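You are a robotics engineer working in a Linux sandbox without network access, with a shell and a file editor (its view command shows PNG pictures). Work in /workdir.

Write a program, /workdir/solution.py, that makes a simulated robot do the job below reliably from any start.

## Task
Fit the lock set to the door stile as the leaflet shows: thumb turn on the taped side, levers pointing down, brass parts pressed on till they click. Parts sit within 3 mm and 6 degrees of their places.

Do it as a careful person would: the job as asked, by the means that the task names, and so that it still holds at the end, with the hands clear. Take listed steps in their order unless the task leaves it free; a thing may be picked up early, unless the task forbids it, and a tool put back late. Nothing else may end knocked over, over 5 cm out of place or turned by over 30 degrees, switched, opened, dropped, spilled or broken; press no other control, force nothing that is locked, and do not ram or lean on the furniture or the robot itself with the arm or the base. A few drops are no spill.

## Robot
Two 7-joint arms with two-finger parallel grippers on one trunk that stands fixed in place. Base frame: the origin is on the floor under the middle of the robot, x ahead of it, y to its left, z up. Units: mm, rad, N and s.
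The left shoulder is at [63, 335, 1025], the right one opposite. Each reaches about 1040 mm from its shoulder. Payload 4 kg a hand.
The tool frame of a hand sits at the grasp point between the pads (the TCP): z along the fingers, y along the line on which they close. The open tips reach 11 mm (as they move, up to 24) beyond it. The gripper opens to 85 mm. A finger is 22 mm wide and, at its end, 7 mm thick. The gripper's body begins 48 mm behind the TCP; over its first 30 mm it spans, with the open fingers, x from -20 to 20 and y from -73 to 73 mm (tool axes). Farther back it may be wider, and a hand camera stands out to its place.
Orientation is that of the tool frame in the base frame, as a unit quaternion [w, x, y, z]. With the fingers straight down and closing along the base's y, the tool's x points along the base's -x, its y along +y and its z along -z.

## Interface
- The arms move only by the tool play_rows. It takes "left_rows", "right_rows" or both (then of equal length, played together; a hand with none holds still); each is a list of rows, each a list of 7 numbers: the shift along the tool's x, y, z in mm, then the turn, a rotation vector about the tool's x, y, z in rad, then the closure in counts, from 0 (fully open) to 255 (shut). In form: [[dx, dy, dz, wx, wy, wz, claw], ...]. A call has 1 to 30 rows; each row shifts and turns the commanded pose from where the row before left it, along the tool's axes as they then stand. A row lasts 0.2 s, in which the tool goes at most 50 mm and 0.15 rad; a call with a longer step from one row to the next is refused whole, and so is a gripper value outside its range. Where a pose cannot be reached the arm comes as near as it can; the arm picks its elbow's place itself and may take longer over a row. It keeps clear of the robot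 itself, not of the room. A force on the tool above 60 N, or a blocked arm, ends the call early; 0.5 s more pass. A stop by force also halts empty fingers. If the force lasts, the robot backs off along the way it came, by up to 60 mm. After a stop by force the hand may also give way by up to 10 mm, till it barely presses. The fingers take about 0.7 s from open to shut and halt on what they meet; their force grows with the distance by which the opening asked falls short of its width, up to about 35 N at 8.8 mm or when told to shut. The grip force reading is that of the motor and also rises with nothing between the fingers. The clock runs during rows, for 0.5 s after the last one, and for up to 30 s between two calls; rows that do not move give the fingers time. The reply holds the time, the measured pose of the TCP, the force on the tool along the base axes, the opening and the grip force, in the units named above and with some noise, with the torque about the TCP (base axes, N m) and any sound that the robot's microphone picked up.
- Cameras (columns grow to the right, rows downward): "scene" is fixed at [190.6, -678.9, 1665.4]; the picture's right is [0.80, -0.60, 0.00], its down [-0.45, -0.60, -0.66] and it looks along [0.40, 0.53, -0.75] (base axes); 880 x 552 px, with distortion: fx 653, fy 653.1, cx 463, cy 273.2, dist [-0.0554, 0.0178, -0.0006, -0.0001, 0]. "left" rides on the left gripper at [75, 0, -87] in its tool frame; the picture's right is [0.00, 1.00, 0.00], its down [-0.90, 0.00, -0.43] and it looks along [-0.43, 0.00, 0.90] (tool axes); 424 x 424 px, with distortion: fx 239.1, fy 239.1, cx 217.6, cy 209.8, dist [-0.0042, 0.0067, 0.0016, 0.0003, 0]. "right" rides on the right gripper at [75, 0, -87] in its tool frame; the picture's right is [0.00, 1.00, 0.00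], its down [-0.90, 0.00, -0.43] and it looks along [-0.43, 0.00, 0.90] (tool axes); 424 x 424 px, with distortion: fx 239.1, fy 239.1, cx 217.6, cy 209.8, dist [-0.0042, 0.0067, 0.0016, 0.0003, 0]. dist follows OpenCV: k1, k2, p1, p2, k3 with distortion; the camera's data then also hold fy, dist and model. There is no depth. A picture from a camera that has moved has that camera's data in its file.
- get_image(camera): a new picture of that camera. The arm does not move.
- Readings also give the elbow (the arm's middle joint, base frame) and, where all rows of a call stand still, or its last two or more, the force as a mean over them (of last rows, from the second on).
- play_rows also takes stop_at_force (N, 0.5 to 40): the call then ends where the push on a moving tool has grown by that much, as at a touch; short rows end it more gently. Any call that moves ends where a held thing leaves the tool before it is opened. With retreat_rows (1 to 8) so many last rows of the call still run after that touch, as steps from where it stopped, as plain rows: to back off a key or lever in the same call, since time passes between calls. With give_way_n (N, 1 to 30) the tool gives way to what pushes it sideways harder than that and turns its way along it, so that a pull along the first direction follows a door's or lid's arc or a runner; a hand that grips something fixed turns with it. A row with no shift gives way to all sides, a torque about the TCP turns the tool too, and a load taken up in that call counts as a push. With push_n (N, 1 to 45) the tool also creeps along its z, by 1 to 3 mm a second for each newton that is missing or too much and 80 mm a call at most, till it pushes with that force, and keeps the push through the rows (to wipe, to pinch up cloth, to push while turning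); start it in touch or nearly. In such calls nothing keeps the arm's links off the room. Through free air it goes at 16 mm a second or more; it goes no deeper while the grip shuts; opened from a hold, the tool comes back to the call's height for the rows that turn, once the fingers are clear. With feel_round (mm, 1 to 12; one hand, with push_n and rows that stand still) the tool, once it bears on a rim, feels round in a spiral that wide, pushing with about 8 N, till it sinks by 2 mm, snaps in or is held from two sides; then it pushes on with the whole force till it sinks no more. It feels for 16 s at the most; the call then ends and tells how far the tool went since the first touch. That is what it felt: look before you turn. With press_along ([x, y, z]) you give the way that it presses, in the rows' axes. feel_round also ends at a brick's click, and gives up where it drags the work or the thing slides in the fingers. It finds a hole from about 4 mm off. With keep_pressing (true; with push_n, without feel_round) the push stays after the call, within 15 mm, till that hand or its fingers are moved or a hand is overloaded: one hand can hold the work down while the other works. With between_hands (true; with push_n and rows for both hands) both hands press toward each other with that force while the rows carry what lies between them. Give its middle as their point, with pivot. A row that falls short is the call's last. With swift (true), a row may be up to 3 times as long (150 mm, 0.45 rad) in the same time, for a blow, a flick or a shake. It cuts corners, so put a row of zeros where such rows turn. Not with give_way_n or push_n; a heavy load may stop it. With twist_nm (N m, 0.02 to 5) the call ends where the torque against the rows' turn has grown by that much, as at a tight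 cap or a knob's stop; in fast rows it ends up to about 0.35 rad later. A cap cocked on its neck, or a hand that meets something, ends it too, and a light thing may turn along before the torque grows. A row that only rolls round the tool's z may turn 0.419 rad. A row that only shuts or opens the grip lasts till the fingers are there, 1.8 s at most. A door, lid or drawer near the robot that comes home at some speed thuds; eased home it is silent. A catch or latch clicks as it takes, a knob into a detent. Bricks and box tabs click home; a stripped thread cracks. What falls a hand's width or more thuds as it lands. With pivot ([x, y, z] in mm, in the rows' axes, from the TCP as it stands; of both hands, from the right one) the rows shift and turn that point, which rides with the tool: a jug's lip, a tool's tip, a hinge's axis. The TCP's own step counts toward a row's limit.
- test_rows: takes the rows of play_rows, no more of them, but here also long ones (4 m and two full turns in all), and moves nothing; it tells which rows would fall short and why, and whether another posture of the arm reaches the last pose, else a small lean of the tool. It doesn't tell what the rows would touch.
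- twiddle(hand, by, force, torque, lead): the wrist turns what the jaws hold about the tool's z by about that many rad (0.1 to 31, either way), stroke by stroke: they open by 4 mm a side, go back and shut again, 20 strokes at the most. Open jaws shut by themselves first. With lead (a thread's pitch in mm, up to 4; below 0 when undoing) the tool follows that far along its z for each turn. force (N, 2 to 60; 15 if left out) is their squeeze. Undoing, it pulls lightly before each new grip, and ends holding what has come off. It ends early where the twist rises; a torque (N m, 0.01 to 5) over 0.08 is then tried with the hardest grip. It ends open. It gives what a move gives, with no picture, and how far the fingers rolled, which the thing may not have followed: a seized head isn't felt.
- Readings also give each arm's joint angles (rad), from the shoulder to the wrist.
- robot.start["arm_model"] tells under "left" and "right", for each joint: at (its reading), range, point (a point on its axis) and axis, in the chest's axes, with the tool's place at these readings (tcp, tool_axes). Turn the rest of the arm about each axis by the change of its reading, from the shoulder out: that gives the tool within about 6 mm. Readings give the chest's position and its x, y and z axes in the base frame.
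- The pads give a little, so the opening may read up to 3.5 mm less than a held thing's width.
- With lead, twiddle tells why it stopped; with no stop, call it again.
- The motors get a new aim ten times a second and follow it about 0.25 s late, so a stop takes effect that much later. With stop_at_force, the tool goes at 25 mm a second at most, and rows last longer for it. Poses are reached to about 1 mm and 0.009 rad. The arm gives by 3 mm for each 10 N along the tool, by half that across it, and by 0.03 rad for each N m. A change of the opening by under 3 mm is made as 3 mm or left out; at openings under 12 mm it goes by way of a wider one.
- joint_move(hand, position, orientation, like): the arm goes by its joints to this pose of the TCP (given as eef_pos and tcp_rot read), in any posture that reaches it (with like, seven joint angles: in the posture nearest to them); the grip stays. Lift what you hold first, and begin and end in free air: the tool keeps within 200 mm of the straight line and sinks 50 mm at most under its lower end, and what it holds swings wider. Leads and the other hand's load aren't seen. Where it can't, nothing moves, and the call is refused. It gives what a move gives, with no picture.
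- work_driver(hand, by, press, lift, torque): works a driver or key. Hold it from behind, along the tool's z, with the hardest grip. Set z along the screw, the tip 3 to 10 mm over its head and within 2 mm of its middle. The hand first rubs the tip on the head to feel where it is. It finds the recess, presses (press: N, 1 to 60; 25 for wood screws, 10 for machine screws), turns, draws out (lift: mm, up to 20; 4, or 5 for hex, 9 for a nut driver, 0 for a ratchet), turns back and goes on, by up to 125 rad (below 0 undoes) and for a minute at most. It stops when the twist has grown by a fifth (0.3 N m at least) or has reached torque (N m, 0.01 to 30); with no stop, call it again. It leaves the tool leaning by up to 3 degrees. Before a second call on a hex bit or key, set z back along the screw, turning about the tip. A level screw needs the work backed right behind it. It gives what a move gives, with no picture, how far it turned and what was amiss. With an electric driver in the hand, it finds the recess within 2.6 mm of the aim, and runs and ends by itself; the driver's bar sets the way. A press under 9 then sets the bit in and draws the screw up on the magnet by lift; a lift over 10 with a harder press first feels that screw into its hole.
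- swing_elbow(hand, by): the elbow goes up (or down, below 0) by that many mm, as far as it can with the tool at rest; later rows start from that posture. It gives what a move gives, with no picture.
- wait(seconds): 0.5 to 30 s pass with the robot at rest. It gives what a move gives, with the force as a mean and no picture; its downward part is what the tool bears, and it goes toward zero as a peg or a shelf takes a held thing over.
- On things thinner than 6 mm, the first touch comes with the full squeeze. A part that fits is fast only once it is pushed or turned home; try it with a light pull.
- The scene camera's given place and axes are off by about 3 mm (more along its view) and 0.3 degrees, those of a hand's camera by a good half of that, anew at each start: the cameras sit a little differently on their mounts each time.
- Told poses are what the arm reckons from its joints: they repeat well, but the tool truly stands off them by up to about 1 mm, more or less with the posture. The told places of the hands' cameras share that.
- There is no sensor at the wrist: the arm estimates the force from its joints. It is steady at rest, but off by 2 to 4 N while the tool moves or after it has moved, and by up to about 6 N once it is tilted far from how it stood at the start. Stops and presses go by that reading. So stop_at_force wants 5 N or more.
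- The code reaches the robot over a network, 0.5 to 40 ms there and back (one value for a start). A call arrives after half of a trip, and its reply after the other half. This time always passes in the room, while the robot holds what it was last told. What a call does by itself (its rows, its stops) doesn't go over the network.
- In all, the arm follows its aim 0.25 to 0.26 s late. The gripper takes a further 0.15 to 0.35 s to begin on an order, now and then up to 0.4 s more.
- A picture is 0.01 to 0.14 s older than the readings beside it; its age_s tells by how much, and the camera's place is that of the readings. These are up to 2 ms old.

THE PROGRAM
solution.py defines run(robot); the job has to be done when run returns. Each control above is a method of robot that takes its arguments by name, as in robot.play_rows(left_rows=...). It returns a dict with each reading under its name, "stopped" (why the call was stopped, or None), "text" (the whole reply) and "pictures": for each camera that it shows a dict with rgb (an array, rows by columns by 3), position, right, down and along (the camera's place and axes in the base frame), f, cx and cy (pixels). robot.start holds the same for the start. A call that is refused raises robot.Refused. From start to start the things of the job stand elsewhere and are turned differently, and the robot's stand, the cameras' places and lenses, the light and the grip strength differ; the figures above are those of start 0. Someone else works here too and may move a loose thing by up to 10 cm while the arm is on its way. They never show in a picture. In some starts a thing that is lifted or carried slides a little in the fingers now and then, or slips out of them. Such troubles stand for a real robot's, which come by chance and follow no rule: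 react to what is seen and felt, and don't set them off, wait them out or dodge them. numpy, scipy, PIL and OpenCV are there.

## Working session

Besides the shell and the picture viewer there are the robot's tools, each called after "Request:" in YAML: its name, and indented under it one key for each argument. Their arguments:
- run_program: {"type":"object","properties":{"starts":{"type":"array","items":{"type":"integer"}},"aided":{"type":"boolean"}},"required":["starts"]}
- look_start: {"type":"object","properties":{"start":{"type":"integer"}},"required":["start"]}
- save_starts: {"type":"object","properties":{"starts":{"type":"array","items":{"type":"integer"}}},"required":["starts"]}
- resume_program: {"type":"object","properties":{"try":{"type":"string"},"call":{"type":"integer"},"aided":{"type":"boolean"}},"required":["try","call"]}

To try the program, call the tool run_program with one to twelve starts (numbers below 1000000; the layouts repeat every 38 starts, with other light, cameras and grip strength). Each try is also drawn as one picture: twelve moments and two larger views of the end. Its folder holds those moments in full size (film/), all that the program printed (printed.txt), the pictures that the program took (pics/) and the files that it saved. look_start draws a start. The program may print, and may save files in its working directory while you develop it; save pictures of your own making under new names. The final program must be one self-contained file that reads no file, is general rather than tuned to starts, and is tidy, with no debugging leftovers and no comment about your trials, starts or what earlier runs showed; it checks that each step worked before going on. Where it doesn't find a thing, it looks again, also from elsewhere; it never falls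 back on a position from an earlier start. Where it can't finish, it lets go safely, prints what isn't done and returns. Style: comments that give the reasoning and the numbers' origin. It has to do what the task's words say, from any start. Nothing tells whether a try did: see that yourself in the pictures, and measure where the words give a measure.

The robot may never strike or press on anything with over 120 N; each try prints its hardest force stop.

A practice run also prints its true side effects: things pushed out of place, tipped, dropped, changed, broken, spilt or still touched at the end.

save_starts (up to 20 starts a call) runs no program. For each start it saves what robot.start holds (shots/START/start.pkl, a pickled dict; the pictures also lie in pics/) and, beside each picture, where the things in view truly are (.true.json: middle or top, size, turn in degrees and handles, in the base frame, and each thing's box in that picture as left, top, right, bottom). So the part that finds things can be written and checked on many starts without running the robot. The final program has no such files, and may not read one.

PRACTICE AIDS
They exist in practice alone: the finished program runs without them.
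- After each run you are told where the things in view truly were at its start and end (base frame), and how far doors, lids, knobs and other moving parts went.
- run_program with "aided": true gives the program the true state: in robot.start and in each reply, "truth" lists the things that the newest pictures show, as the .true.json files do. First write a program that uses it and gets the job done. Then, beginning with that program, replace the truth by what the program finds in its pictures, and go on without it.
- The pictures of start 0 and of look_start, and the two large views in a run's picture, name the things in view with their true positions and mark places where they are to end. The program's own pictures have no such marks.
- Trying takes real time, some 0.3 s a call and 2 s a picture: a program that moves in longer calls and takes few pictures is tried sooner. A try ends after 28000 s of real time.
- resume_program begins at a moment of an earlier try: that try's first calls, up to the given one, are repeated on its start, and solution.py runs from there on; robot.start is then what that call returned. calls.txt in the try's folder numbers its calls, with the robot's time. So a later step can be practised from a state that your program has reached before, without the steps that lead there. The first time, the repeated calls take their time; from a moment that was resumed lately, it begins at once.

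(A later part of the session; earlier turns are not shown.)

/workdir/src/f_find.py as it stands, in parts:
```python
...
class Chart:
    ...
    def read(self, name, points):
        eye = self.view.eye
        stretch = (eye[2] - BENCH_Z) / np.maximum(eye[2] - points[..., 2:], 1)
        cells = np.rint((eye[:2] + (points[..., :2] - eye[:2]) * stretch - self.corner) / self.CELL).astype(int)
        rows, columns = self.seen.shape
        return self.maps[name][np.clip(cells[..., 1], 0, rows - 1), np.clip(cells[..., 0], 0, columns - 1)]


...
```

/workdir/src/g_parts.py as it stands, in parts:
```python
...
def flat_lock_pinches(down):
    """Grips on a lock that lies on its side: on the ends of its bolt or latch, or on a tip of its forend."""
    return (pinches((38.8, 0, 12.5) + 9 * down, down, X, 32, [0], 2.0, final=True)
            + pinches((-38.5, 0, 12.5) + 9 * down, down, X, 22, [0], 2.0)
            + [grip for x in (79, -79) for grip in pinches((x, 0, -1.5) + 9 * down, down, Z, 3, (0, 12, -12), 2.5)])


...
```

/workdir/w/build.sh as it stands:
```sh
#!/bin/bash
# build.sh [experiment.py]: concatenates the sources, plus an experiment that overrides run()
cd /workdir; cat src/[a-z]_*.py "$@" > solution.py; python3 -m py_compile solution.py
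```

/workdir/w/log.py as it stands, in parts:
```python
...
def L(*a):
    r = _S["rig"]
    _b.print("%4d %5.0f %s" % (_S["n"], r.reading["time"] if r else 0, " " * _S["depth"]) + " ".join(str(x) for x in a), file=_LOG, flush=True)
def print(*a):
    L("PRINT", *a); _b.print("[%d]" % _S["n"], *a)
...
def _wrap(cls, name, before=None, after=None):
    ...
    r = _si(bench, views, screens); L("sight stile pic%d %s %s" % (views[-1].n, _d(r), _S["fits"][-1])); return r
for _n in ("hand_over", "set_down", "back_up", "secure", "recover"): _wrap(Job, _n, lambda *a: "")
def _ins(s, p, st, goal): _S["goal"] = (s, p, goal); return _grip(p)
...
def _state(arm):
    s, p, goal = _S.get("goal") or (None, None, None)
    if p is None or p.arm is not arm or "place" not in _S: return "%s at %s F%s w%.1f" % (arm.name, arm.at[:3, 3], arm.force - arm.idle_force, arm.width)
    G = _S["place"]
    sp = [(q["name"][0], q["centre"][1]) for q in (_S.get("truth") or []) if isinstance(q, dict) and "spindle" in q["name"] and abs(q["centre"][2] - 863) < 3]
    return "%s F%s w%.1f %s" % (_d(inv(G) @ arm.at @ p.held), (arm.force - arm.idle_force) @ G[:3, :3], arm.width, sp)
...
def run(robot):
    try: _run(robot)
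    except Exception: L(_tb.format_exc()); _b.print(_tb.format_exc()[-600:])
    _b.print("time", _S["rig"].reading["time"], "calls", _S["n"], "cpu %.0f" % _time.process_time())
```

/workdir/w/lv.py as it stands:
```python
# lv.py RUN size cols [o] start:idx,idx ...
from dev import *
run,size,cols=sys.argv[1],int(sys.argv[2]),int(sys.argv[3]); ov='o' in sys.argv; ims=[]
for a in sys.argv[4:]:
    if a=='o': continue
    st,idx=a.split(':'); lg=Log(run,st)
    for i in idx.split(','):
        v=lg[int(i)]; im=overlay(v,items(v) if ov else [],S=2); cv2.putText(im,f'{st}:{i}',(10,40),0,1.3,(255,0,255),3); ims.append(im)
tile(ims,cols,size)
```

```bash
cd /workdir; sed -i 's/down, X, 32, \[0\], 2.0, final=True)/down, X, 32, [0], 2.0)/' src/g_parts.py; cd w; (python mock.py 0 > o1.txt 2>&1 &); python mock.py 17 2>&1 | tail -5; sleep 8; tail -5 o1.txt; cd ..; python - <<'EOF'
import re
s=open('/workdir/w/log.py').read()
s=s.replace('''for _n in ("hand_over", "set_down", "back_up", "secure", "recover")''','''_wrap(Job, "centre_spindle", lambda s, p, pl: _state(p.arm), lambda r, s, p, pl: _state(p.arm))
for _n in ("hand_over", "set_down", "back_up", "secure", "recover")''')
s=s.replace('''    _b.print("time",''','''    L("END", [(q["name"], q["centre"]) for q in _S.get("truth") or []])
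    _b.print("time",''')
open('/workdir/w/log.py','w').write(s)
EOF
w/build.sh w/log.py
```

```text
   !! row falls short left [477.93 -19.84 860.11] [-0.68  1.9  -1.3   1.93 -0.28  0.2   2.27]
   !! row falls short left [477.93 -19.84 860.11] [-0.68  1.9  -1.3   1.93 -0.28  0.2   2.27]
   !! row falls short left [477.93 -19.84 860.11] [-0.68  1.9  -1.3   1.93 -0.28  0.2   2.27]
   !! row falls short left [477.93 -18.34 860.1 ] [-0.69  1.9  -1.3   1.93 -0.28  0.2   2.27]
17 sim 877 calls 542 cpu 45 high 1089 over -92 carry 78
0 sim 919 calls 528 cpu 44 high 1191 over 177 carry 95
```

Request:
run_program:
  starts: [512,513,514,515,516,517,518,519,520,521,522,523]
  aided: true

```text
start 512: the program ran to its end; ended at 1565 s after 985 calls; force stops 0; side effects: none; picture: runs/028_start512/film.png
truly, at the start (base frame, mm): mortise lock middle [684.0, 236.0, 799.0], turned -94.0 degrees; long spindle middle [549.0, -441.0, 764.0], turned -110.0 degrees; short spindle middle [493.0, -421.0, 763.0], turned -110.0 degrees; lock faceplate middle [606.0, -461.0, 761.0], turned -20.0 degrees; lever rose middle [381.0, 27.0, 745.0], turned -106.0 degrees; lever rose middle [630.0, -16.0, 745.0], turned -82.0 degrees; red indicator middle [528.0, 42.0, 750.0], turned -78.0 degrees; thumb turn middle [576.0, -198.0, 758.0], turned -107.0 degrees; door lever middle [512.0, 151.0, 749.0], turned 171.0 degrees; door lever middle [597.0, -302.0, 749.0], turned 175.0 degrees
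truly, at the end (base frame, mm): mortise lock middle [570.0, -100.0, 887.0], turned -90.0 degrees; lock faceplate middle [570.0, -100.0, 919.0], turned -90.0 degrees; lever rose middle [531.0, -73.0, 863.0], turned -180.0 degrees; lever rose middle [531.0, -127.0, 863.0], turned -180.0 degrees; red indicator middle [609.0, -67.0, 863.0], turned -180.0 degrees; thumb turn middle [609.0, -140.0, 863.0], turned 9.0 degrees; door lever middle [531.0, -160.0, 818.0], turned 1.0 degrees; door lever middle [531.0, -39.0, 818.0], turned -2.0 degrees; parts rest middle [554.0, -443.0, 750.0], turned -110.0 degrees
[60] lock: it doesn't go in
[219] long spindle: the left arm finds no clear way to [ 311. -155.  958.]
[442] thumb turn: it slipped out of the fingers
[466] thumb turn: it slipped out of the fingers
[497] thumb turn: it slipped out of the fingers
[973] The lock set is fitted.
time 1565.1 calls 973 cpu 137

start 513: the program ran to its end; ended at 1301 s after 787 calls; force stops 0; side effects: none; picture: runs/028_start513/film.png
truly, at the start (base frame, mm): mortise lock middle [454.0, 435.0, 799.0], turned -63.0 degrees; long spindle middle [391.0, -321.0, 764.0], turned -81.0 degrees; short spindle middle [331.0, -330.0, 763.0], turned -81.0 degrees; lock faceplate middle [450.0, -312.0, 761.0], turned 9.0 degrees; lever rose middle [413.0, 188.0, 745.0], turned 114.0 degrees; lever rose middle [550.0, 111.0, 745.0], turned 1.0 degrees; red indicator middle [359.0, 37.0, 750.0], turned 34.0 degrees; thumb turn middle [441.0, -152.0, 758.0], turned 169.0 degrees; door lever middle [532.0, 192.0, 749.0], turned -177.0 degrees; door lever middle [567.0, -81.0, 749.0], turned 178.0 degrees
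truly, at the end (base frame, mm): mortise lock middle [520.0, 50.0, 887.0], turned -90.0 degrees; long spindle middle [481.0, 50.0, 863.0], turned 90.0 degrees; lock faceplate middle [520.0, 50.0, 919.0], turned -90.0 degrees; lever rose middle [481.0, 77.0, 863.0], turned 0.0 degrees; lever rose middle [481.0, 23.0, 863.0], turned 0.0 degrees; red indicator middle [559.0, 83.0, 863.0], turned -180.0 degrees; thumb turn middle [559.0, 10.0, 863.0], turned 179.0 degrees; door lever middle [482.0, -10.0, 818.0], turned 1.0 degrees; door lever middle [480.0, 111.0, 818.0], turned -180.0 degrees; lock holder middle [454.0, 435.0, 760.0], turned -62.0 degrees; parts rest middle [396.0, -320.0, 750.0], turned -81.0 degrees
[338] thumb turn: it slipped out of the fingers
[775] The lock set is fitted.
time 1300.7 calls 775 cpu 120

start 514: the program ran to its end; ended at 1406 s after 855 calls; force stops 0; side effects: none; picture: runs/028_start514/film.png
truly, at the start (base frame, mm): mortise lock middle [516.0, 281.0, 799.0], turned -68.0 degrees; long spindle middle [539.0, -383.0, 764.0], turned -90.0 degrees; short spindle middle [479.0, -383.0, 763.0], turned -90.0 degrees; lock faceplate middle [599.0, -383.0, 761.0], turned 0.0 degrees; lever rose middle [616.0, -148.0, 745.0], turned -65.0 degrees; lever rose middle [603.0, 33.0, 745.0], turned -45.0 degrees; red indicator middle [691.0, 46.0, 750.0], turned -52.0 degrees; thumb turn middle [495.0, -505.0, 758.0], turned 144.0 degrees; door lever middle [437.0, 100.0, 749.0], turned 150.0 degrees; door lever middle [479.0, -221.0, 749.0], turned -145.0 degrees
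truly, at the end (base frame, mm): mortise lock middle [570.0, -50.0, 887.0], turned -90.0 degrees; lock faceplate middle [570.0, -50.0, 919.0], turned -90.0 degrees; lever rose middle [531.0, -77.0, 863.0], turned -180.0 degrees; lever rose middle [531.0, -23.0, 863.0], turned -180.0 degrees; red indicator middle [609.0, -17.0, 863.0], turned -180.0 degrees; thumb turn middle [609.0, -90.0, 863.0], turned -177.0 degrees; door lever middle [531.0, -110.0, 818.0], turned 1.0 degrees; door lever middle [531.0, 11.0, 818.0], turned -177.0 degrees; lock holder middle [516.0, 281.0, 760.0], turned -68.0 degrees; parts rest middle [544.0, -384.0, 750.0], turned -90.0 degrees
[559] left lever: it slipped out of the fingers
[702] right lever: it slipped out of the fingers
[754] right lever: it slipped out of the fingers
[855] The lock set is fitted.
time 1406.0 calls 855 cpu 113

start 515: the program ran to its end; ended at 1197 s after 754 calls; force stops 0; side effects: none; picture: runs/028_start515/film.png
truly, at the start (base frame, mm): mortise lock middle [491.0, 349.0, 799.0], turned -61.0 degrees; long spindle middle [563.0, -411.0, 764.0], turned -125.0 degrees; short spindle middle [514.0, -376.0, 763.0], turned -125.0 degrees; lock faceplate middle [612.0, -445.0, 761.0], turned -35.0 degrees; lever rose middle [387.0, -55.0, 745.0], turned 28.0 degrees; lever rose middle [513.0, -152.0, 745.0], turned 127.0 degrees; red indicator middle [610.0, 9.0, 750.0], turned 104.0 degrees; thumb turn middle [384.0, -162.0, 758.0], turned -22.0 degrees; door lever middle [412.0, 85.0, 749.0], turned -172.0 degrees; door lever middle [507.0, -254.0, 749.0], turned -179.0 degrees; lock holder middle [491.0, 349.0, 760.0], turned -61.0 degrees
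truly, at the end (base frame, mm): mortise lock middle [570.0, -50.0, 887.0], turned -90.0 degrees; long spindle middle [531.0, -54.0, 863.0], turned 90.0 degrees; lock faceplate middle [570.0, -50.0, 919.0], turned -90.0 degrees; lever rose middle [531.0, -23.0, 863.0], turned -180.0 degrees; lever rose middle [531.0, -77.0, 863.0], turned 0.0 degrees; red indicator middle [609.0, -17.0, 863.0], turned 0.0 degrees; thumb turn middle [609.0, -91.0, 863.0], turned -3.0 degrees; door lever middle [530.0, -111.0, 818.0], turned 180.0 degrees; door lever middle [530.0, 11.0, 818.0], turned -180.0 degrees; lock holder middle [491.0, 349.0, 760.0], turned -61.0 degrees; parts rest middle [567.0, -413.0, 750.0], turned -125.0 degrees
[95] short spindle: it slipped out of the fingers
[754] The lock set is fitted.
time 1197.1 calls 754 cpu 88

start 516: the program ran to its end; ended at 1175 s after 733 calls; force stops 0; side effects: none; picture: runs/028_start516/film.png
truly, at the start (base frame, mm): mortise lock middle [655.0, 283.0, 799.0], turned -108.0 degrees; long spindle middle [549.0, -404.0, 764.0], turned -96.0 degrees; short spindle middle [489.0, -397.0, 763.0], turned -96.0 degrees; lock faceplate middle [609.0, -410.0, 761.0], turned -6.0 degrees; lever rose middle [695.0, -151.0, 745.0], turned 38.0 degrees; lever rose middle [814.0, -188.0, 745.0], turned -112.0 degrees; red indicator middle [664.0, 40.0, 750.0], turned 86.0 degrees; thumb turn middle [492.0, -44.0, 758.0], turned 153.0 degrees; door lever middle [516.0, 148.0, 749.0], turned 173.0 degrees; door lever middle [522.0, -203.0, 749.0], turned -148.0 degrees; lock holder middle [655.0, 283.0, 760.0], turned -108.0 degrees; parts rest middle [554.0, -404.0, 750.0], turned -96.0 degrees
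truly, at the end (base frame, mm): mortise lock middle [670.0, -50.0, 887.0], turned -90.0 degrees; lock faceplate middle [670.0, -50.0, 919.0], turned -90.0 degrees; lever rose middle [631.0, -23.0, 863.0], turned 0.0 degrees; lever rose middle [631.0, -77.0, 863.0], turned 0.0 degrees; red indicator middle [709.0, -17.0, 863.0], turned 0.0 degrees; thumb turn middle [709.0, -91.0, 863.0], turned 1.0 degrees; door lever middle [631.0, -111.0, 818.0], turned 178.0 degrees; door lever middle [631.0, 11.0, 818.0], turned -179.0 degrees; parts rest middle [554.0, -404.0, 750.0], turned -96.0 degrees
[733] The lock set is fitted.
time 1175.4 calls 733 cpu 95

start 517: the program ran to its end; ended at 1242 s after 771 calls; force stops 0; side effects: none; picture: runs/028_start517/film.png
truly, at the start (base frame, mm): mortise lock middle [682.0, 206.0, 799.0], turned -111.0 degrees; long spindle middle [575.0, -467.0, 764.0], turned -85.0 degrees; short spindle middle [516.0, -472.0, 763.0], turned -85.0 degrees; lock faceplate middle [635.0, -463.0, 761.0], turned 5.0 degrees; lever rose middle [571.0, -9.0, 745.0], turned -92.0 degrees; lever rose middle [391.0, -155.0, 745.0], turned -140.0 degrees; red indicator middle [466.0, 337.0, 750.0], turned -24.0 degrees; thumb turn middle [625.0, -201.0, 758.0], turned 43.0 degrees; door lever middle [418.0, 118.0, 749.0], turned -162.0 degrees; door lever middle [448.0, -333.0, 749.0], turned -173.0 degrees
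truly, at the end (base frame, mm): mortise lock middle [570.0, -99.0, 887.0], turned -90.0 degrees; lock faceplate middle [570.0, -99.0, 919.0], turned -90.0 degrees; lever rose middle [531.0, -73.0, 863.0], turned -180.0 degrees; lever rose middle [531.0, -127.0, 863.0], turned 0.0 degrees; red indicator middle [609.0, -67.0, 863.0], turned -180.0 degrees; thumb turn middle [609.0, -140.0, 863.0], turned 176.0 degrees; door lever middle [531.0, -160.0, 818.0], turned 157.0 degrees; door lever middle [531.0, -39.0, 818.0], turned -179.0 degrees
[84] long spindle: the left arm finds no clear way to [ 311. -159.  957.]
[760] The lock set is fitted.
time 1241.9 calls 760 cpu 91

start 518: the program ran to its end; ended at 263 s after 111 calls; force stops 0; side effects: ls lock is still touched; picture: runs/028_start518/film.png
truly, at the start (base frame, mm): mortise lock middle [737.0, 208.0, 799.0], turned -129.0 degrees; long spindle middle [649.0, -436.0, 764.0], turned -79.0 degrees; short spindle middle [590.0, -447.0, 763.0], turned -79.0 degrees; lock faceplate middle [708.0, -424.0, 761.0], turned 11.0 degrees; lever rose middle [583.0, 71.0, 745.0], turned -126.0 degrees; lever rose middle [760.0, -214.0, 745.0], turned -135.0 degrees; red indicator middle [560.0, 324.0, 750.0], turned 109.0 degrees; thumb turn middle [472.0, -446.0, 758.0], turned 81.0 degrees; door lever middle [576.0, 207.0, 749.0], turned 163.0 degrees; door lever middle [491.0, -270.0, 749.0], turned 179.0 degrees
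truly, at the end (base frame, mm): mortise lock middle [430.0, 418.0, 1108.0], turned 119.0 degrees; long spindle middle [649.0, -436.0, 764.0], turned -79.0 degrees; short spindle middle [590.0, -447.0, 763.0], turned -79.0 degrees; lock faceplate middle [708.0, -424.0, 761.0], turned 11.0 degrees; lever rose middle [583.0, 71.0, 745.0], turned -126.0 degrees; lever rose middle [760.0, -214.0, 745.0], turned -135.0 degrees; red indicator middle [560.0, 324.0, 750.0], turned 109.0 degrees; thumb turn middle [472.0, -446.0, 758.0], turned 81.0 degrees; door lever middle [576.0, 207.0, 749.0], turned 163.0 degrees; door lever middle [491.0, -270.0, 749.0], turned 179.0 degrees
[59] lock: it doesn't go in
[95] lock: it doesn't go in
[97] lock: there is no room to put it down
[98] lock: there is no room to put it down
[99] lock: there is no room to put it down
[100] lock: there is no room to put it down
[101] lock: there is no room to put it down
[102] lock: there is no room to put it down
[103] lock: there is no room to put it down
[104] lock: there is no room to put it down
[105] Stopped: there is no room to put it down
[110] Not done: lock, long spindle, short spindle, faceplate, indicator, thumb turn, right rose, left rose, right lever, left lever
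time 262.6 calls 110 cpu 42

start 519: the program ran to its end; ended at 716 s after 317 calls; force stops 0; side effects: none; picture: runs/028_start519/film.png
truly, at the start (base frame, mm): mortise lock middle [556.0, 271.0, 799.0], turned -109.0 degrees; long spindle middle [483.0, -435.0, 764.0], turned -74.0 degrees; short spindle middle [426.0, -452.0, 763.0], turned -74.0 degrees; lock faceplate middle [541.0, -418.0, 761.0], turned 16.0 degrees; lever rose middle [362.0, 257.0, 745.0], turned -136.0 degrees; lever rose middle [604.0, -198.0, 745.0], turned 145.0 degrees; red indicator middle [651.0, 129.0, 750.0], turned -168.0 degrees; thumb turn middle [510.0, -135.0, 758.0], turned -104.0 degrees; door lever middle [477.0, 71.0, 749.0], turned -175.0 degrees; door lever middle [378.0, -241.0, 749.0], turned 159.0 degrees
truly, at the end (base frame, mm): mortise lock middle [520.0, -50.0, 887.0], turned -90.0 degrees; long spindle middle [441.0, -358.0, 749.0], turned -20.0 degrees; short spindle middle [426.0, -452.0, 763.0], turned -74.0 degrees; lock faceplate middle [541.0, -418.0, 761.0], turned 16.0 degrees; lever rose middle [362.0, 257.0, 745.0], turned -136.0 degrees; lever rose middle [604.0, -198.0, 745.0], turned 145.0 degrees; red indicator middle [651.0, 129.0, 750.0], turned -168.0 degrees; thumb turn middle [510.0, -135.0, 758.0], turned -104.0 degrees; door lever middle [477.0, 71.0, 749.0], turned -175.0 degrees; door lever middle [378.0, -241.0, 749.0], turned 159.0 degrees; parts rest middle [488.0, -433.0, 750.0], turned -74.0 degrees; lock holder middle [556.0, 271.0, 760.0], turned -109.0 degrees
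[76] long spindle: it slipped out of the fingers
[94] long spindle: the fingers shut to 0 mm, not to 8
[117] long spindle: the fingers shut to 0 mm, not to 8
[146] long spindle: the fingers shut to 0 mm, not to 8
[180] long spindle: the fingers shut to 0 mm, not to 8
[217] long spindle: the fingers shut to 0 mm, not to 8
[243] long spindle: the fingers shut to 0 mm, not to 8
[271] long spindle: the fingers shut to 0 mm, not to 8
[288] long spindle: the fingers shut to 0 mm, not to 8
[313] long spindle: the fingers shut to 0 mm, not to 8
[315] Stopped: the long spindle couldn't be fitted
[317] Not done: long spindle, short spindle, faceplate, indicator, thumb turn, right rose, left rose, right lever, left lever
time 716.1 calls 317 cpu 94

start 520: the program ran to its end; ended at 1174 s after 722 calls; force stops 0; side effects: none; picture: runs/028_start520/film.png
truly, at the start (base frame, mm): mortise lock middle [513.0, 274.0, 799.0], turned -70.0 degrees; long spindle middle [529.0, -392.0, 764.0], turned -121.0 degrees; short spindle middle [478.0, -362.0, 763.0], turned -121.0 degrees; lock faceplate middle [581.0, -423.0, 761.0], turned -31.0 degrees; lever rose middle [446.0, -69.0, 745.0], turned -110.0 degrees; lever rose middle [651.0, -223.0, 745.0], turned -80.0 degrees; red indicator middle [403.0, 59.0, 750.0], turned 6.0 degrees; thumb turn middle [660.0, -140.0, 758.0], turned 132.0 degrees; door lever middle [557.0, 69.0, 749.0], turned 157.0 degrees; door lever middle [470.0, -219.0, 749.0], turned -177.0 degrees
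truly, at the end (base frame, mm): mortise lock middle [620.0, -50.0, 887.0], turned -90.0 degrees; long spindle middle [581.0, -49.0, 863.0], turned 90.0 degrees; lock faceplate middle [620.0, -50.0, 919.0], turned -90.0 degrees; lever rose middle [581.0, -23.0, 863.0], turned 0.0 degrees; lever rose middle [581.0, -77.0, 863.0], turned 0.0 degrees; red indicator middle [659.0, -17.0, 863.0], turned 0.0 degrees; thumb turn middle [659.0, -91.0, 863.0], turned 178.0 degrees; door lever middle [580.0, -111.0, 818.0], turned 179.0 degrees; door lever middle [580.0, 11.0, 818.0], turned -180.0 degrees; lock holder middle [513.0, 274.0, 760.0], turned -70.0 degrees; parts rest middle [534.0, -395.0, 750.0], turned -121.0 degrees
[721] The lock set is fitted.
time 1173.5 calls 721 cpu 85

start 521: the program ran to its end; ended at 1210 s after 772 calls; force stops 0; side effects: none; picture: runs/028_start521/film.png
truly, at the start (base frame, mm): mortise lock middle [554.0, 425.0, 799.0], turned -88.0 degrees; long spindle middle [605.0, -405.0, 764.0], turned -95.0 degrees; short spindle middle [545.0, -400.0, 763.0], turned -95.0 degrees; lock faceplate middle [665.0, -410.0, 761.0], turned -5.0 degrees; lever rose middle [351.0, 154.0, 745.0], turned 165.0 degrees; lever rose middle [393.0, -262.0, 745.0], turned 159.0 degrees; red indicator middle [411.0, 259.0, 750.0], turned 52.0 degrees; thumb turn middle [547.0, -152.0, 758.0], turned -20.0 degrees; door lever middle [459.0, 150.0, 749.0], turned -168.0 degrees; door lever middle [578.0, -255.0, 749.0], turned -179.0 degrees
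truly, at the end (base frame, mm): mortise lock middle [570.0, 1.0, 887.0], turned -90.0 degrees; long spindle middle [531.0, 1.0, 863.0], turned 90.0 degrees; lock faceplate middle [570.0, 1.0, 919.0], turned -90.0 degrees; lever rose middle [531.0, 27.0, 863.0], turned 0.0 degrees; lever rose middle [531.0, -27.0, 863.0], turned 0.0 degrees; red indicator middle [609.0, 33.0, 863.0], turned 0.0 degrees; thumb turn middle [609.0, -40.0, 863.0], turned 2.0 degrees; door lever middle [531.0, -60.0, 818.0], turned 178.0 degrees; door lever middle [530.0, 61.0, 818.0], turned -180.0 degrees; lock holder middle [554.0, 425.0, 760.0], turned -88.0 degrees
[439] left rose: the right arm finds no clear way to [343.  64. 965.]
[760] The lock set is fitted.
time 1209.6 calls 760 cpu 83

start 522: the program ran to its end; ended at 1390 s after 864 calls; force stops 0; side effects: none; picture: runs/028_start522/film.png
truly, at the start (base frame, mm): mortise lock middle [501.0, 251.0, 799.0], turned -83.0 degrees; long spindle middle [491.0, -481.0, 764.0], turned -108.0 degrees; short spindle middle [434.0, -462.0, 763.0], turned -108.0 degrees; lock faceplate middle [548.0, -499.0, 761.0], turned -18.0 degrees; lever rose middle [490.0, 121.0, 745.0], turned -110.0 degrees; lever rose middle [681.0, -244.0, 745.0], turned 101.0 degrees; red indicator middle [453.0, -73.0, 750.0], turned 131.0 degrees; thumb turn middle [453.0, -285.0, 758.0], turned 160.0 degrees; door lever middle [644.0, 6.0, 749.0], turned 145.0 degrees; door lever middle [564.0, -254.0, 749.0], turned -169.0 degrees; lock holder middle [501.0, 251.0, 760.0], turned -83.0 degrees
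truly, at the end (base frame, mm): mortise lock middle [620.0, -100.0, 887.0], turned -90.0 degrees; long spindle middle [581.0, -106.0, 863.0], turned 90.0 degrees; lock faceplate middle [620.0, -100.0, 919.0], turned -90.0 degrees; lever rose middle [581.0, -73.0, 863.0], turned -180.0 degrees; lever rose middle [581.0, -127.0, 863.0], turned 0.0 degrees; red indicator middle [659.0, -67.0, 863.0], turned 0.0 degrees; thumb turn middle [659.0, -141.0, 863.0], turned 179.0 degrees; door lever middle [584.0, -170.0, 814.0], turned 73.0 degrees; door lever middle [449.0, 42.0, 749.0], turned 122.0 degrees; parts rest middle [496.0, -482.0, 750.0], turned -108.0 degrees; lock holder middle [501.0, 251.0, 760.0], turned -83.0 degrees
[686] left lever: the fingers shut to 0 mm, not to 19
[709] left lever: the fingers shut to 0 mm, not to 19
[724] left lever: the fingers shut to 0 mm, not to 19
[746] left lever: the fingers shut to 0 mm, not to 19
[761] left lever: the fingers shut to 0 mm, not to 19
[776] left lever: the fingers shut to 0 mm, not to 19
[799] left lever: the fingers shut to 0 mm, not to 19
[816] left lever: the fingers shut to 0 mm, not to 19
[832] left lever: the fingers shut to 0 mm, not to 19
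[850] left lever: the fingers shut to 0 mm, not to 19
[862] Stopped: the left lever couldn't be fitted
[864] Not done: left lever
time 1390.1 calls 864 cpu 106

start 523: the program ran to its end; ended at 522 s after 268 calls; force stops 0; side effects: none; picture: runs/028_start523/film.png
truly, at the start (base frame, mm): mortise lock middle [669.0, 472.0, 799.0], turned -120.0 degrees; long spindle middle [495.0, -341.0, 764.0], turned -76.0 degrees; short spindle middle [436.0, -355.0, 763.0], turned -76.0 degrees; lock faceplate middle [553.0, -326.0, 761.0], turned 14.0 degrees; lever rose middle [693.0, 155.0, 745.0], turned -158.0 degrees; lever rose middle [598.0, -50.0, 745.0], turned -170.0 degrees; red indicator middle [610.0, 325.0, 750.0], turned -22.0 degrees; thumb turn middle [526.0, -31.0, 758.0], turned -115.0 degrees; door lever middle [481.0, 192.0, 749.0], turned -158.0 degrees; door lever middle [418.0, -98.0, 749.0], turned 148.0 degrees
truly, at the end (base frame, mm): mortise lock middle [570.0, 51.0, 887.0], turned -90.0 degrees; long spindle middle [531.0, 50.0, 863.0], turned 89.0 degrees; short spindle middle [609.0, 41.0, 863.0], turned 90.0 degrees; lock faceplate middle [553.0, -326.0, 761.0], turned 14.0 degrees; lever rose middle [693.0, 155.0, 745.0], turned -158.0 degrees; lever rose middle [598.0, -50.0, 745.0], turned -170.0 degrees; red indicator middle [610.0, 325.0, 750.0], turned -22.0 degrees; thumb turn middle [526.0, -31.0, 758.0], turned -115.0 degrees; door lever middle [481.0, 192.0, 749.0], turned -158.0 degrees; door lever middle [418.0, -98.0, 749.0], turned 148.0 degrees; parts rest middle [499.0, -339.0, 750.0], turned -76.0 degrees
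[266] short spindle: it wasn't found
[266] Stopped: the short spindle couldn't be fitted
[268] Not done: short spindle, faceplate, indicator, thumb turn, right rose, left rose, right lever, left lever
time 521.6 calls 268 cpu 70
```

```bash
cd /workdir; f(){ cut -c1-$4 runs/028_start$1/log.txt | grep -v -E "travel|sight" | awk -v a=$2 -v b=$3 '$1>=a && $1<=b'; }; f 518 14 60 150 | grep -v "#" | cut -c1-5,12-; f 512 30 62 150 | grep -v "#" | cut -c1-5,12-; grep "sight stile" runs/028_start51[28]/log.txt | head -8 | cut -c30-120;  grep "sight stile" runs/028_start518/log.txt | head -4 | cut -c12-120
```

```text
  14   refresh -> ('pic5', (array([736.1, 205.5, 740.1]), -39), [([737.0, 208.0, 799.0], -129.0, 0)])
  18   refresh -> ('pic6', (array([735.9, 205.7, 739.8]), -39), [([737.0, 208.0, 799.0], -129.0, 0)])
  20   creep -> False left at [759.4 187.2 856.5] F[-2.2 -0.7 -0.6] w21.3
  23   grasp -> width 10.1 F[ 0.2  0.  -0.7] off [ 0.1  0.  -0.3] [ 0.  -0.1  0. ]
  35   held_pose pic9 w10.1 off [ 1.  -0.  -1.3] [ 0.1 -0.1  0.3] [0.71, 0.71] err [-1.5 -0.3  0.4] tilt 0/0
  40   held_pose pic11 w10.1 off [ 0.8 -0.   0.2] [ 0.4 -0.1  0.7] [0.64, 0.64] err [-1.   0.4 -0.8] tilt 0/1
  50   tare -> [-0.7  0.1 -4.8] [-0.5  0.2 90.6] [0.3 0.2 0.2] F[0. 0. 0.] w10.1 []
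  51   creep -> True [ 1.2  2.2 75.2] [ 0.5 -0.   0.3] F[1.1 1.2 0.1] w10.1 []
  52   creep -> True [ 1.2  1.8 75.1] [ 0.6 -0.   0.2] F[0.1 1.9 0.3] w10.1 []
  53   rub -> 8 {'feel_round': 3} [ 0.9  3.  11.3] [-0.7  4.7 -0.6] F[ 2.4  1.7 -0.1] w10.1 []
  54   creep -> True [0.7 2.6 4.1] [-0.5  4.7 -0.5] F[-1.2  1.8  0.2] w10.1 []
  55   creep -> True [0.7 2.7 4. ] [-0.6  4.7 -0.6] F[-1.9  2.   0.3] w10.1 []
  56   rub -> 8 {'feel_round': 3} [-0.5  3.1  4.2] [-0.8  5.1 -0.9] F[3.5 0.2 2.3] w10.1 []
  57   creep -> True [-0.5  3.   4.2] [-0.7  5.1 -0.7] F[3.4 0.1 0.7] w10.1 []
  58   rub -> 8 {'feel_round': 3} [0.2 2.7 5.5] [-0.5  7.2 -1.5] F[-2.6 -2.5  2.4] w10.4 []
  59   creep -> True [0.2 2.6 5.5] [-0.4  7.2 -1.4] F[-1.5 -2.2  3.5] w10.1 []
  59  PRINT lock: it doesn't go in
  59  recover 
  40   held_pose pic8 w9.9 off [ 1.4 -0.1  0.6] [0.3 0.  0.5] [0.71, 0.71] err [-0.1  0.1  0.8] tilt 1/1
  45   held_pose pic10 w9.9 off [ 1.1 -0.   1.9] [ 0.7 -0.   1. ] [0.61, 0.61] err [-0.3  0.6 -1. ] tilt 0/1
  55   tare -> [ 1.4  0.7 -2.4] [-0.1 -0.2 90.1] [ 0.3  0.2 -0. ] F[0. 0. 0.] w9.9 []
  56   creep -> True [-0.4 -0.3 78.5] [ 0.3  0.3 -0. ] F[-0.4 -1.2  1.4] w9.9 []
  57   creep -> True [ 0.2 -0.3 78.5] [ 0.2  0.2 -0.1] F[ 0.1 -1.7  0.6] w9.9 []
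  58   rub -> 8 {'feel_round': 3} [ 4.1  2.1 72.9] [ 0.6  3.1 -0.3] F[ 0.5 -1.2  2.9] w9.9 []
  59   creep -> True [ 4.1  1.9 51.7] [ 0.6  2.9 -0.4] F[-0.7 -1.3 -0.2] w9.9 []
  60   creep -> True [ 4.1  1.9 51.5] [ 0.6  2.9 -0.4] F[-1.2 -1.1  0.1] w9.9 []
  60  PRINT lock: it doesn't go in
  60  recover 
8    80   sight stile pic7 [ 569.1 -101.1  920.9] [0. 0. 0.] 0.83
0    81   sight stile pic8 [570.2 -99.8 920.1] [ 0.1 -0.1 -0.1] 0.8
3    84   sight stile pic9 [ 569.4 -101.4  919.8] [0. 0. 0.] 0.81
5    85   sight stile pic10 [570.2 -99.9 920.1] [ 0.1 -0.1 -0.1] 0.77
1   124   sight stile pic12 [ 569.  -101.4  921. ] [0.  0.  0.1] 0.84
3   125   sight stile pic13 [570.2 -99.7 920.2] [ 0.1 -0.  -0.1] 0.79
6   128   sight stile pic14 [ 569.1 -101.4  920.8] [0. 0. 0.] 0.8
8   129   sight stile pic15 [570.2 -99.8 920.2] [ 0.1 -0.  -0.1] 0.75
  sight stile pic8 [619.6 -51.4 921. ] [ 0.  -0.  -0.1] 0.7
  sight stile pic9 [618.4 -48.8 920.5] [0.1 0.  0.1] 0.83
  sight stile pic10 [619.6 -51.6 920.2] [ 0.  -0.  -0.1] 0.71
  sight stile pic11 [618.5 -48.8 920.5] [0.1 0.  0.1] 0.81
```

```bash
cd /workdir; f(){ cut -c1-$4 runs/028_start$1/log.txt | grep -v -E "travel|sight" | awk -v a=$2 -v b=$3 '$1>=a && $1<=b' | cut -c1-5,12-; }; f 519 76 117 150 | grep -E "find|refresh|pick ->|creep"; grep -A1 -B12 "find ->" runs/028_start519/log.txt | grep sight | head -6 | cut -c12-; echo; f 522 585 690 170 | grep -v -E "pick|hand_over|tare"; echo; f 523 150 215 150 | grep -v -E "pick|refresh"
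```

```text
  78  find [ 432.1 -300.   877.5]
  82  find -> (array([ 442.9, -356.4]), 0, [([441.0, -358.0, 749.0], -20.0, 8)])
  82   pick -> 1.7 right #0 z[-0.5  0.2 -0.9]
  85   refresh -> ('pic15', (array([ 445.3, -359.2,  740. ]), 161), [([441.0, -358.0, 749.0], -20.0, 8)])
  89   refresh -> ('pic16', (array([ 444.3, -358.6,  739.9]), 160), [([441.0, -358.0, 749.0], -20.0, 8)])
  91   creep -> False right at [ 497.5 -378.   781.9] F[ 1.6 -0.5  0.5] w20.0
  96   pick -> 1.9 right #4 z[-0.3  0.1 -0.9]
 100   refresh -> ('pic17', (array([ 441.4, -358. ,  740. ]), 160), [([441.0, -358.0, 749.0], -20.0, 8)])
 104   refresh -> ('pic18', (array([ 442.7, -358.1,  739.9]), 160), [([441.0, -358.0, 749.0], -20.0, 8)])
 106   creep -> False right at [ 489.  -374.1  786.7] F[ 2.1 -0.6  1.5] w19.6
  sight long spindle 0 [ 442.9 -356.4] 0.83
  sight long spindle 0 [ 742.7 -140.9] 0.26
  sight long spindle 1 [ 754.6 -133.8] 0.41
  sight long spindle 1 [ 440.9 -358.3] 0.67
  sight long spindle 1 [ 770.2 -128.9] 0.43

 588   grasp -> width 18.8 F[-0.3 -0.5 -1. ] off [0.1 0.  0.4] [ 0.  -0.2  0. ]
 591  insert right w19 #3
 605   held_pose pic82 w18.8 off [1.1 0.  0.3] [-0.  -0.2 -0. ] [0.76, 0.76] err [-0.6 -0.2 -1.1] tilt 90/90
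 610   held_pose pic84 w18.8 off [1.6 0.1 0. ] [ 0.  -0.4 -0. ] [0.69, 0.69] err [-1.3 -0.6 -0.1] tilt 90/90
 610   back_up 
 618    creep -> False left at [579.  -20.2 866. ] F[ 1.9  1.6 -0.9] w0.0
 636   creep -> True [0.2 0.2 1.1] [ 0.1 -0.1  0.2] F[-0.4  0.3  1.5] w18.8 [('l', -101.0)]
 637    # right play_rows snap stopped in row 9 (right hand): the force on the tool changed by as much as was asked; the commanded pose now lies on the row's line, 
 637   push -> 24 [ 0.5  0.2 -0.1] [-0.1  0.1  0.2] F[ 0.3  0.6 -0.4] w18.8 [('l', -100.0)]
 638   creep -> False left at [579.3 -25.8 865.4] F[0.4 0.9 0.9] w0.0
 640  secure 
 646   stands_out pic86 0.5 [0.63, 0.59] ([581.0, -161.0, 818.0], 3.0, 90)
 646 do ======== left lever cpu 74
 651   refresh -> ('pic87', (array([ 586.5, -185.5,  739.4]), 12), [([581.0, -161.0, 818.0], 3.0, 90), ([586.0, -187.0, 749.0], -168.0, 90)])
 654   refresh -> ('pic88', (array([ 587. , -185.2,  739.6]), 11), [([581.0, -161.0, 818.0], 3.0, 90), ([586.0, -187.0, 749.0], -168.0, 90)])
 658   refresh -> ('pic89', (array([ 587.3, -185.4,  739.8]), 12), [([581.0, -161.0, 818.0], 3.0, 90), ([586.0, -187.0, 749.0], -168.0, 90)])
 660   creep -> False right at [ 564.  -215.9  772.1] F[ 0.5  0.7 -1.4] w30.7
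 665   grasp -> width 18.5 F[-0.5 -0.5 -0.5] off [-0.1  0.   0.1] [-0.  -0.3  0. ]
 667   # right play_rows pop None
 672   held_pose pic90 w19.1 off [-2.1  2.1  1.7] [ 0.  -0.2  0. ] [0.15, 0.15] err [-8.   1.   8.8] tilt 30/37
 675   creep -> False left at [ 446.8   61.  1034.5] F[ 0.7  2.1 -0.4] w31.4
 686  PRINT left lever: the fingers shut to 0 mm, not to 19
 686  recover 

 155   creep -> False right at [ 426.5 -315.   781.7] F[-4.3 -0.2 -1. ] w18.3
 158   grasp -> width 6.0 F[ 0.8  1.1 -0.8] off [-0.3  0.   0. ] [0.  0.1 0. ]
 160  insert right w6 #0
 173   held_pose pic26 w6.0 off [-0.8  0.   0.9] [-0.   0.2  0. ] [0.62, 0.62] err [ 0.7 -0.1 -1. ] tilt 0/90
 178   held_pose pic28 w6.0 off [-2.9  0.   1.4] [0.  0.2 0. ] [0.59, 0.61] err [ 2.8 -0.1 -0.7] tilt 0/90
 188   tare -> [ 3.6 -1.7  1. ] [-0.3 -0.5 72. ] [-0.2  0.1 -0.3] F[0. 0. 0.] w6.0 [('l', 50.0), ('s', -20.0)]
 189   creep -> True [-0.7 -0.6 31.9] [-0.2  0.2 -0.2] F[-4.5 -1.5 -2.6] w6.0 [('l', 50.0), ('s', 20.0)]
 190   creep -> True [-1.1 -1.  24.8] [-0.3  0.5 -0.2] F[-1.  -1.   0.1] w6.0 [('l', 50.0), ('s', 28.0)]
 191   creep -> False [-1.  -1.  16.7] [-0.2  0.3 -0.3] F[-3.6  1.3  4. ] w6.0 [('l', 50.0), ('s', 36.0)]
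 194  secure 
 199   stands_out pic29 lost [0.08, 0.2] ([609.0, 41.0, 863.0], 90.0, 0)
 199  find [608.6  50.  863.4]
```

```bash
cd /workdir; python w/lv.py 028 424 2 523:29,28; f(){ cut -c1-$4 runs/028_start$1/log.txt | grep -v -E "travel|sight" | awk -v a=$2 -v b=$3 '$1>=a && $1<=b' | cut -c1-5,12-; }; for s in 512 513 514 515 516 517 520 521; do echo "$s $(grep -B1 -A3 'centre_spindle \[' runs/028_start$s/log.txt | grep -E 'centre|push' | sed -E 's/.*(centre_spindle|push) (-> )?(24 |38 )?\[ *[-0-9.]+ +[-0-9.]+ +([-0-9.]+) *\] \[[^]]*\] F(\[[^]]*\]).*\[(.*)\]$/h\4 F\5 \6;/' | tr '\n' ' ' | tr -s ' ')"; done;  for s in 512 513 514 515 516 517 520 521 522; do sed -n '/== thumb/,/== .*rose/p' runs/028_start$s/log.txt | grep -E "tare|push" | grep -o "'s', [-0-9.]*" | tr '\n' ' '; echo $s; done
```

```text
512 h3.3 F[ 0.4 -0.6 -1.2] ('l', -96.0), ('s', -98.0); h4.6 F[-0.3 -7.2 2.7] ('l', -102.0), ('s', -98.0); h-0.8 F[ 0.8 -4.1 20.9] ('l', -102.0), ('s', -98.0); 
513 h3.7 F[ 1.6 -0.2 1.5] ('l', 46.0), ('s', 51.0); h2.1 F[ 0.6 -9.6 4.2] ('l', 51.0), ('s', 51.0); h-0.4 F[ 0. -2.4 3.4] ('l', 50.0), ('s', 51.0); 
514 h2.6 F[0.8 0.7 1.1] ('l', -46.0), ('s', -48.0); h4.9 F[ 0. -5.4 5.1] ('l', -47.0), ('s', -48.0); h0.3 F[ 4.2 -0.9 23.6] ('l', -47.0), ('s', -48.0); 
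515 h3.9 F[-1.9 0.5 2.8] ('l', -54.0), ('s', -50.0); h3.9 F[-2.4 -5. 5.7] ('l', -54.0), ('s', -50.0); h-0. F[-0.7 0. 5.1] ('l', -54.0), ('s', -50.0); 
516 h2.9 F[ 0.3 -0. 0.4] ('l', -46.0), ('s', -49.0); h5.1 F[ 0.5 -6.6 3.6] ('l', -51.0), ('s', -49.0); h-0.1 F[ 0.9 -1.8 20.4] ('l', -51.0), ('s', -49.0); 
517 h2.9 F[0.5 0.3 1.2] ('l', -96.0), ('s', -99.0); h5.2 F[ 0.5 -6.8 2.8] ('l', -99.0), ('s', -99.0); h-0.8 F[ 2. -2.7 22.1] ('l', -99.0), ('s', -99.0); 
520 h3.6 F[ 0.5 -0.4 1.2] ('l', -54.0), ('s', -48.0); h2.6 F[ 0.8 -8.1 5. ] ('l', -48.0), ('s', -48.0); h-0.5 F[ 0.8 -1.9 1.7] ('l', -49.0), ('s', -48.0); 
521 h3.5 F[ 0.4 -0.6 0.6] ('l', -4.0), ('s', 2.0); h2.2 F[ 1. -8. 3.8] ('l', 2.0), ('s', 2.0); h-5. F[-0.4 0.3 -1.4] ('l', 1.0), ('s', 2.0); 
's', -100.0 's', -98.0 512
's', 51.0 's', 51.0 513
's', -50.0 's', -48.0 514
's', -51.0 's', -50.0 515
's', -49.0 's', -49.0 516
's', -101.0 517
's', -49.0 's', -48.0 520
's', -1.0 's', 2.0 521
's', -99.0 's', -99.0 522
```

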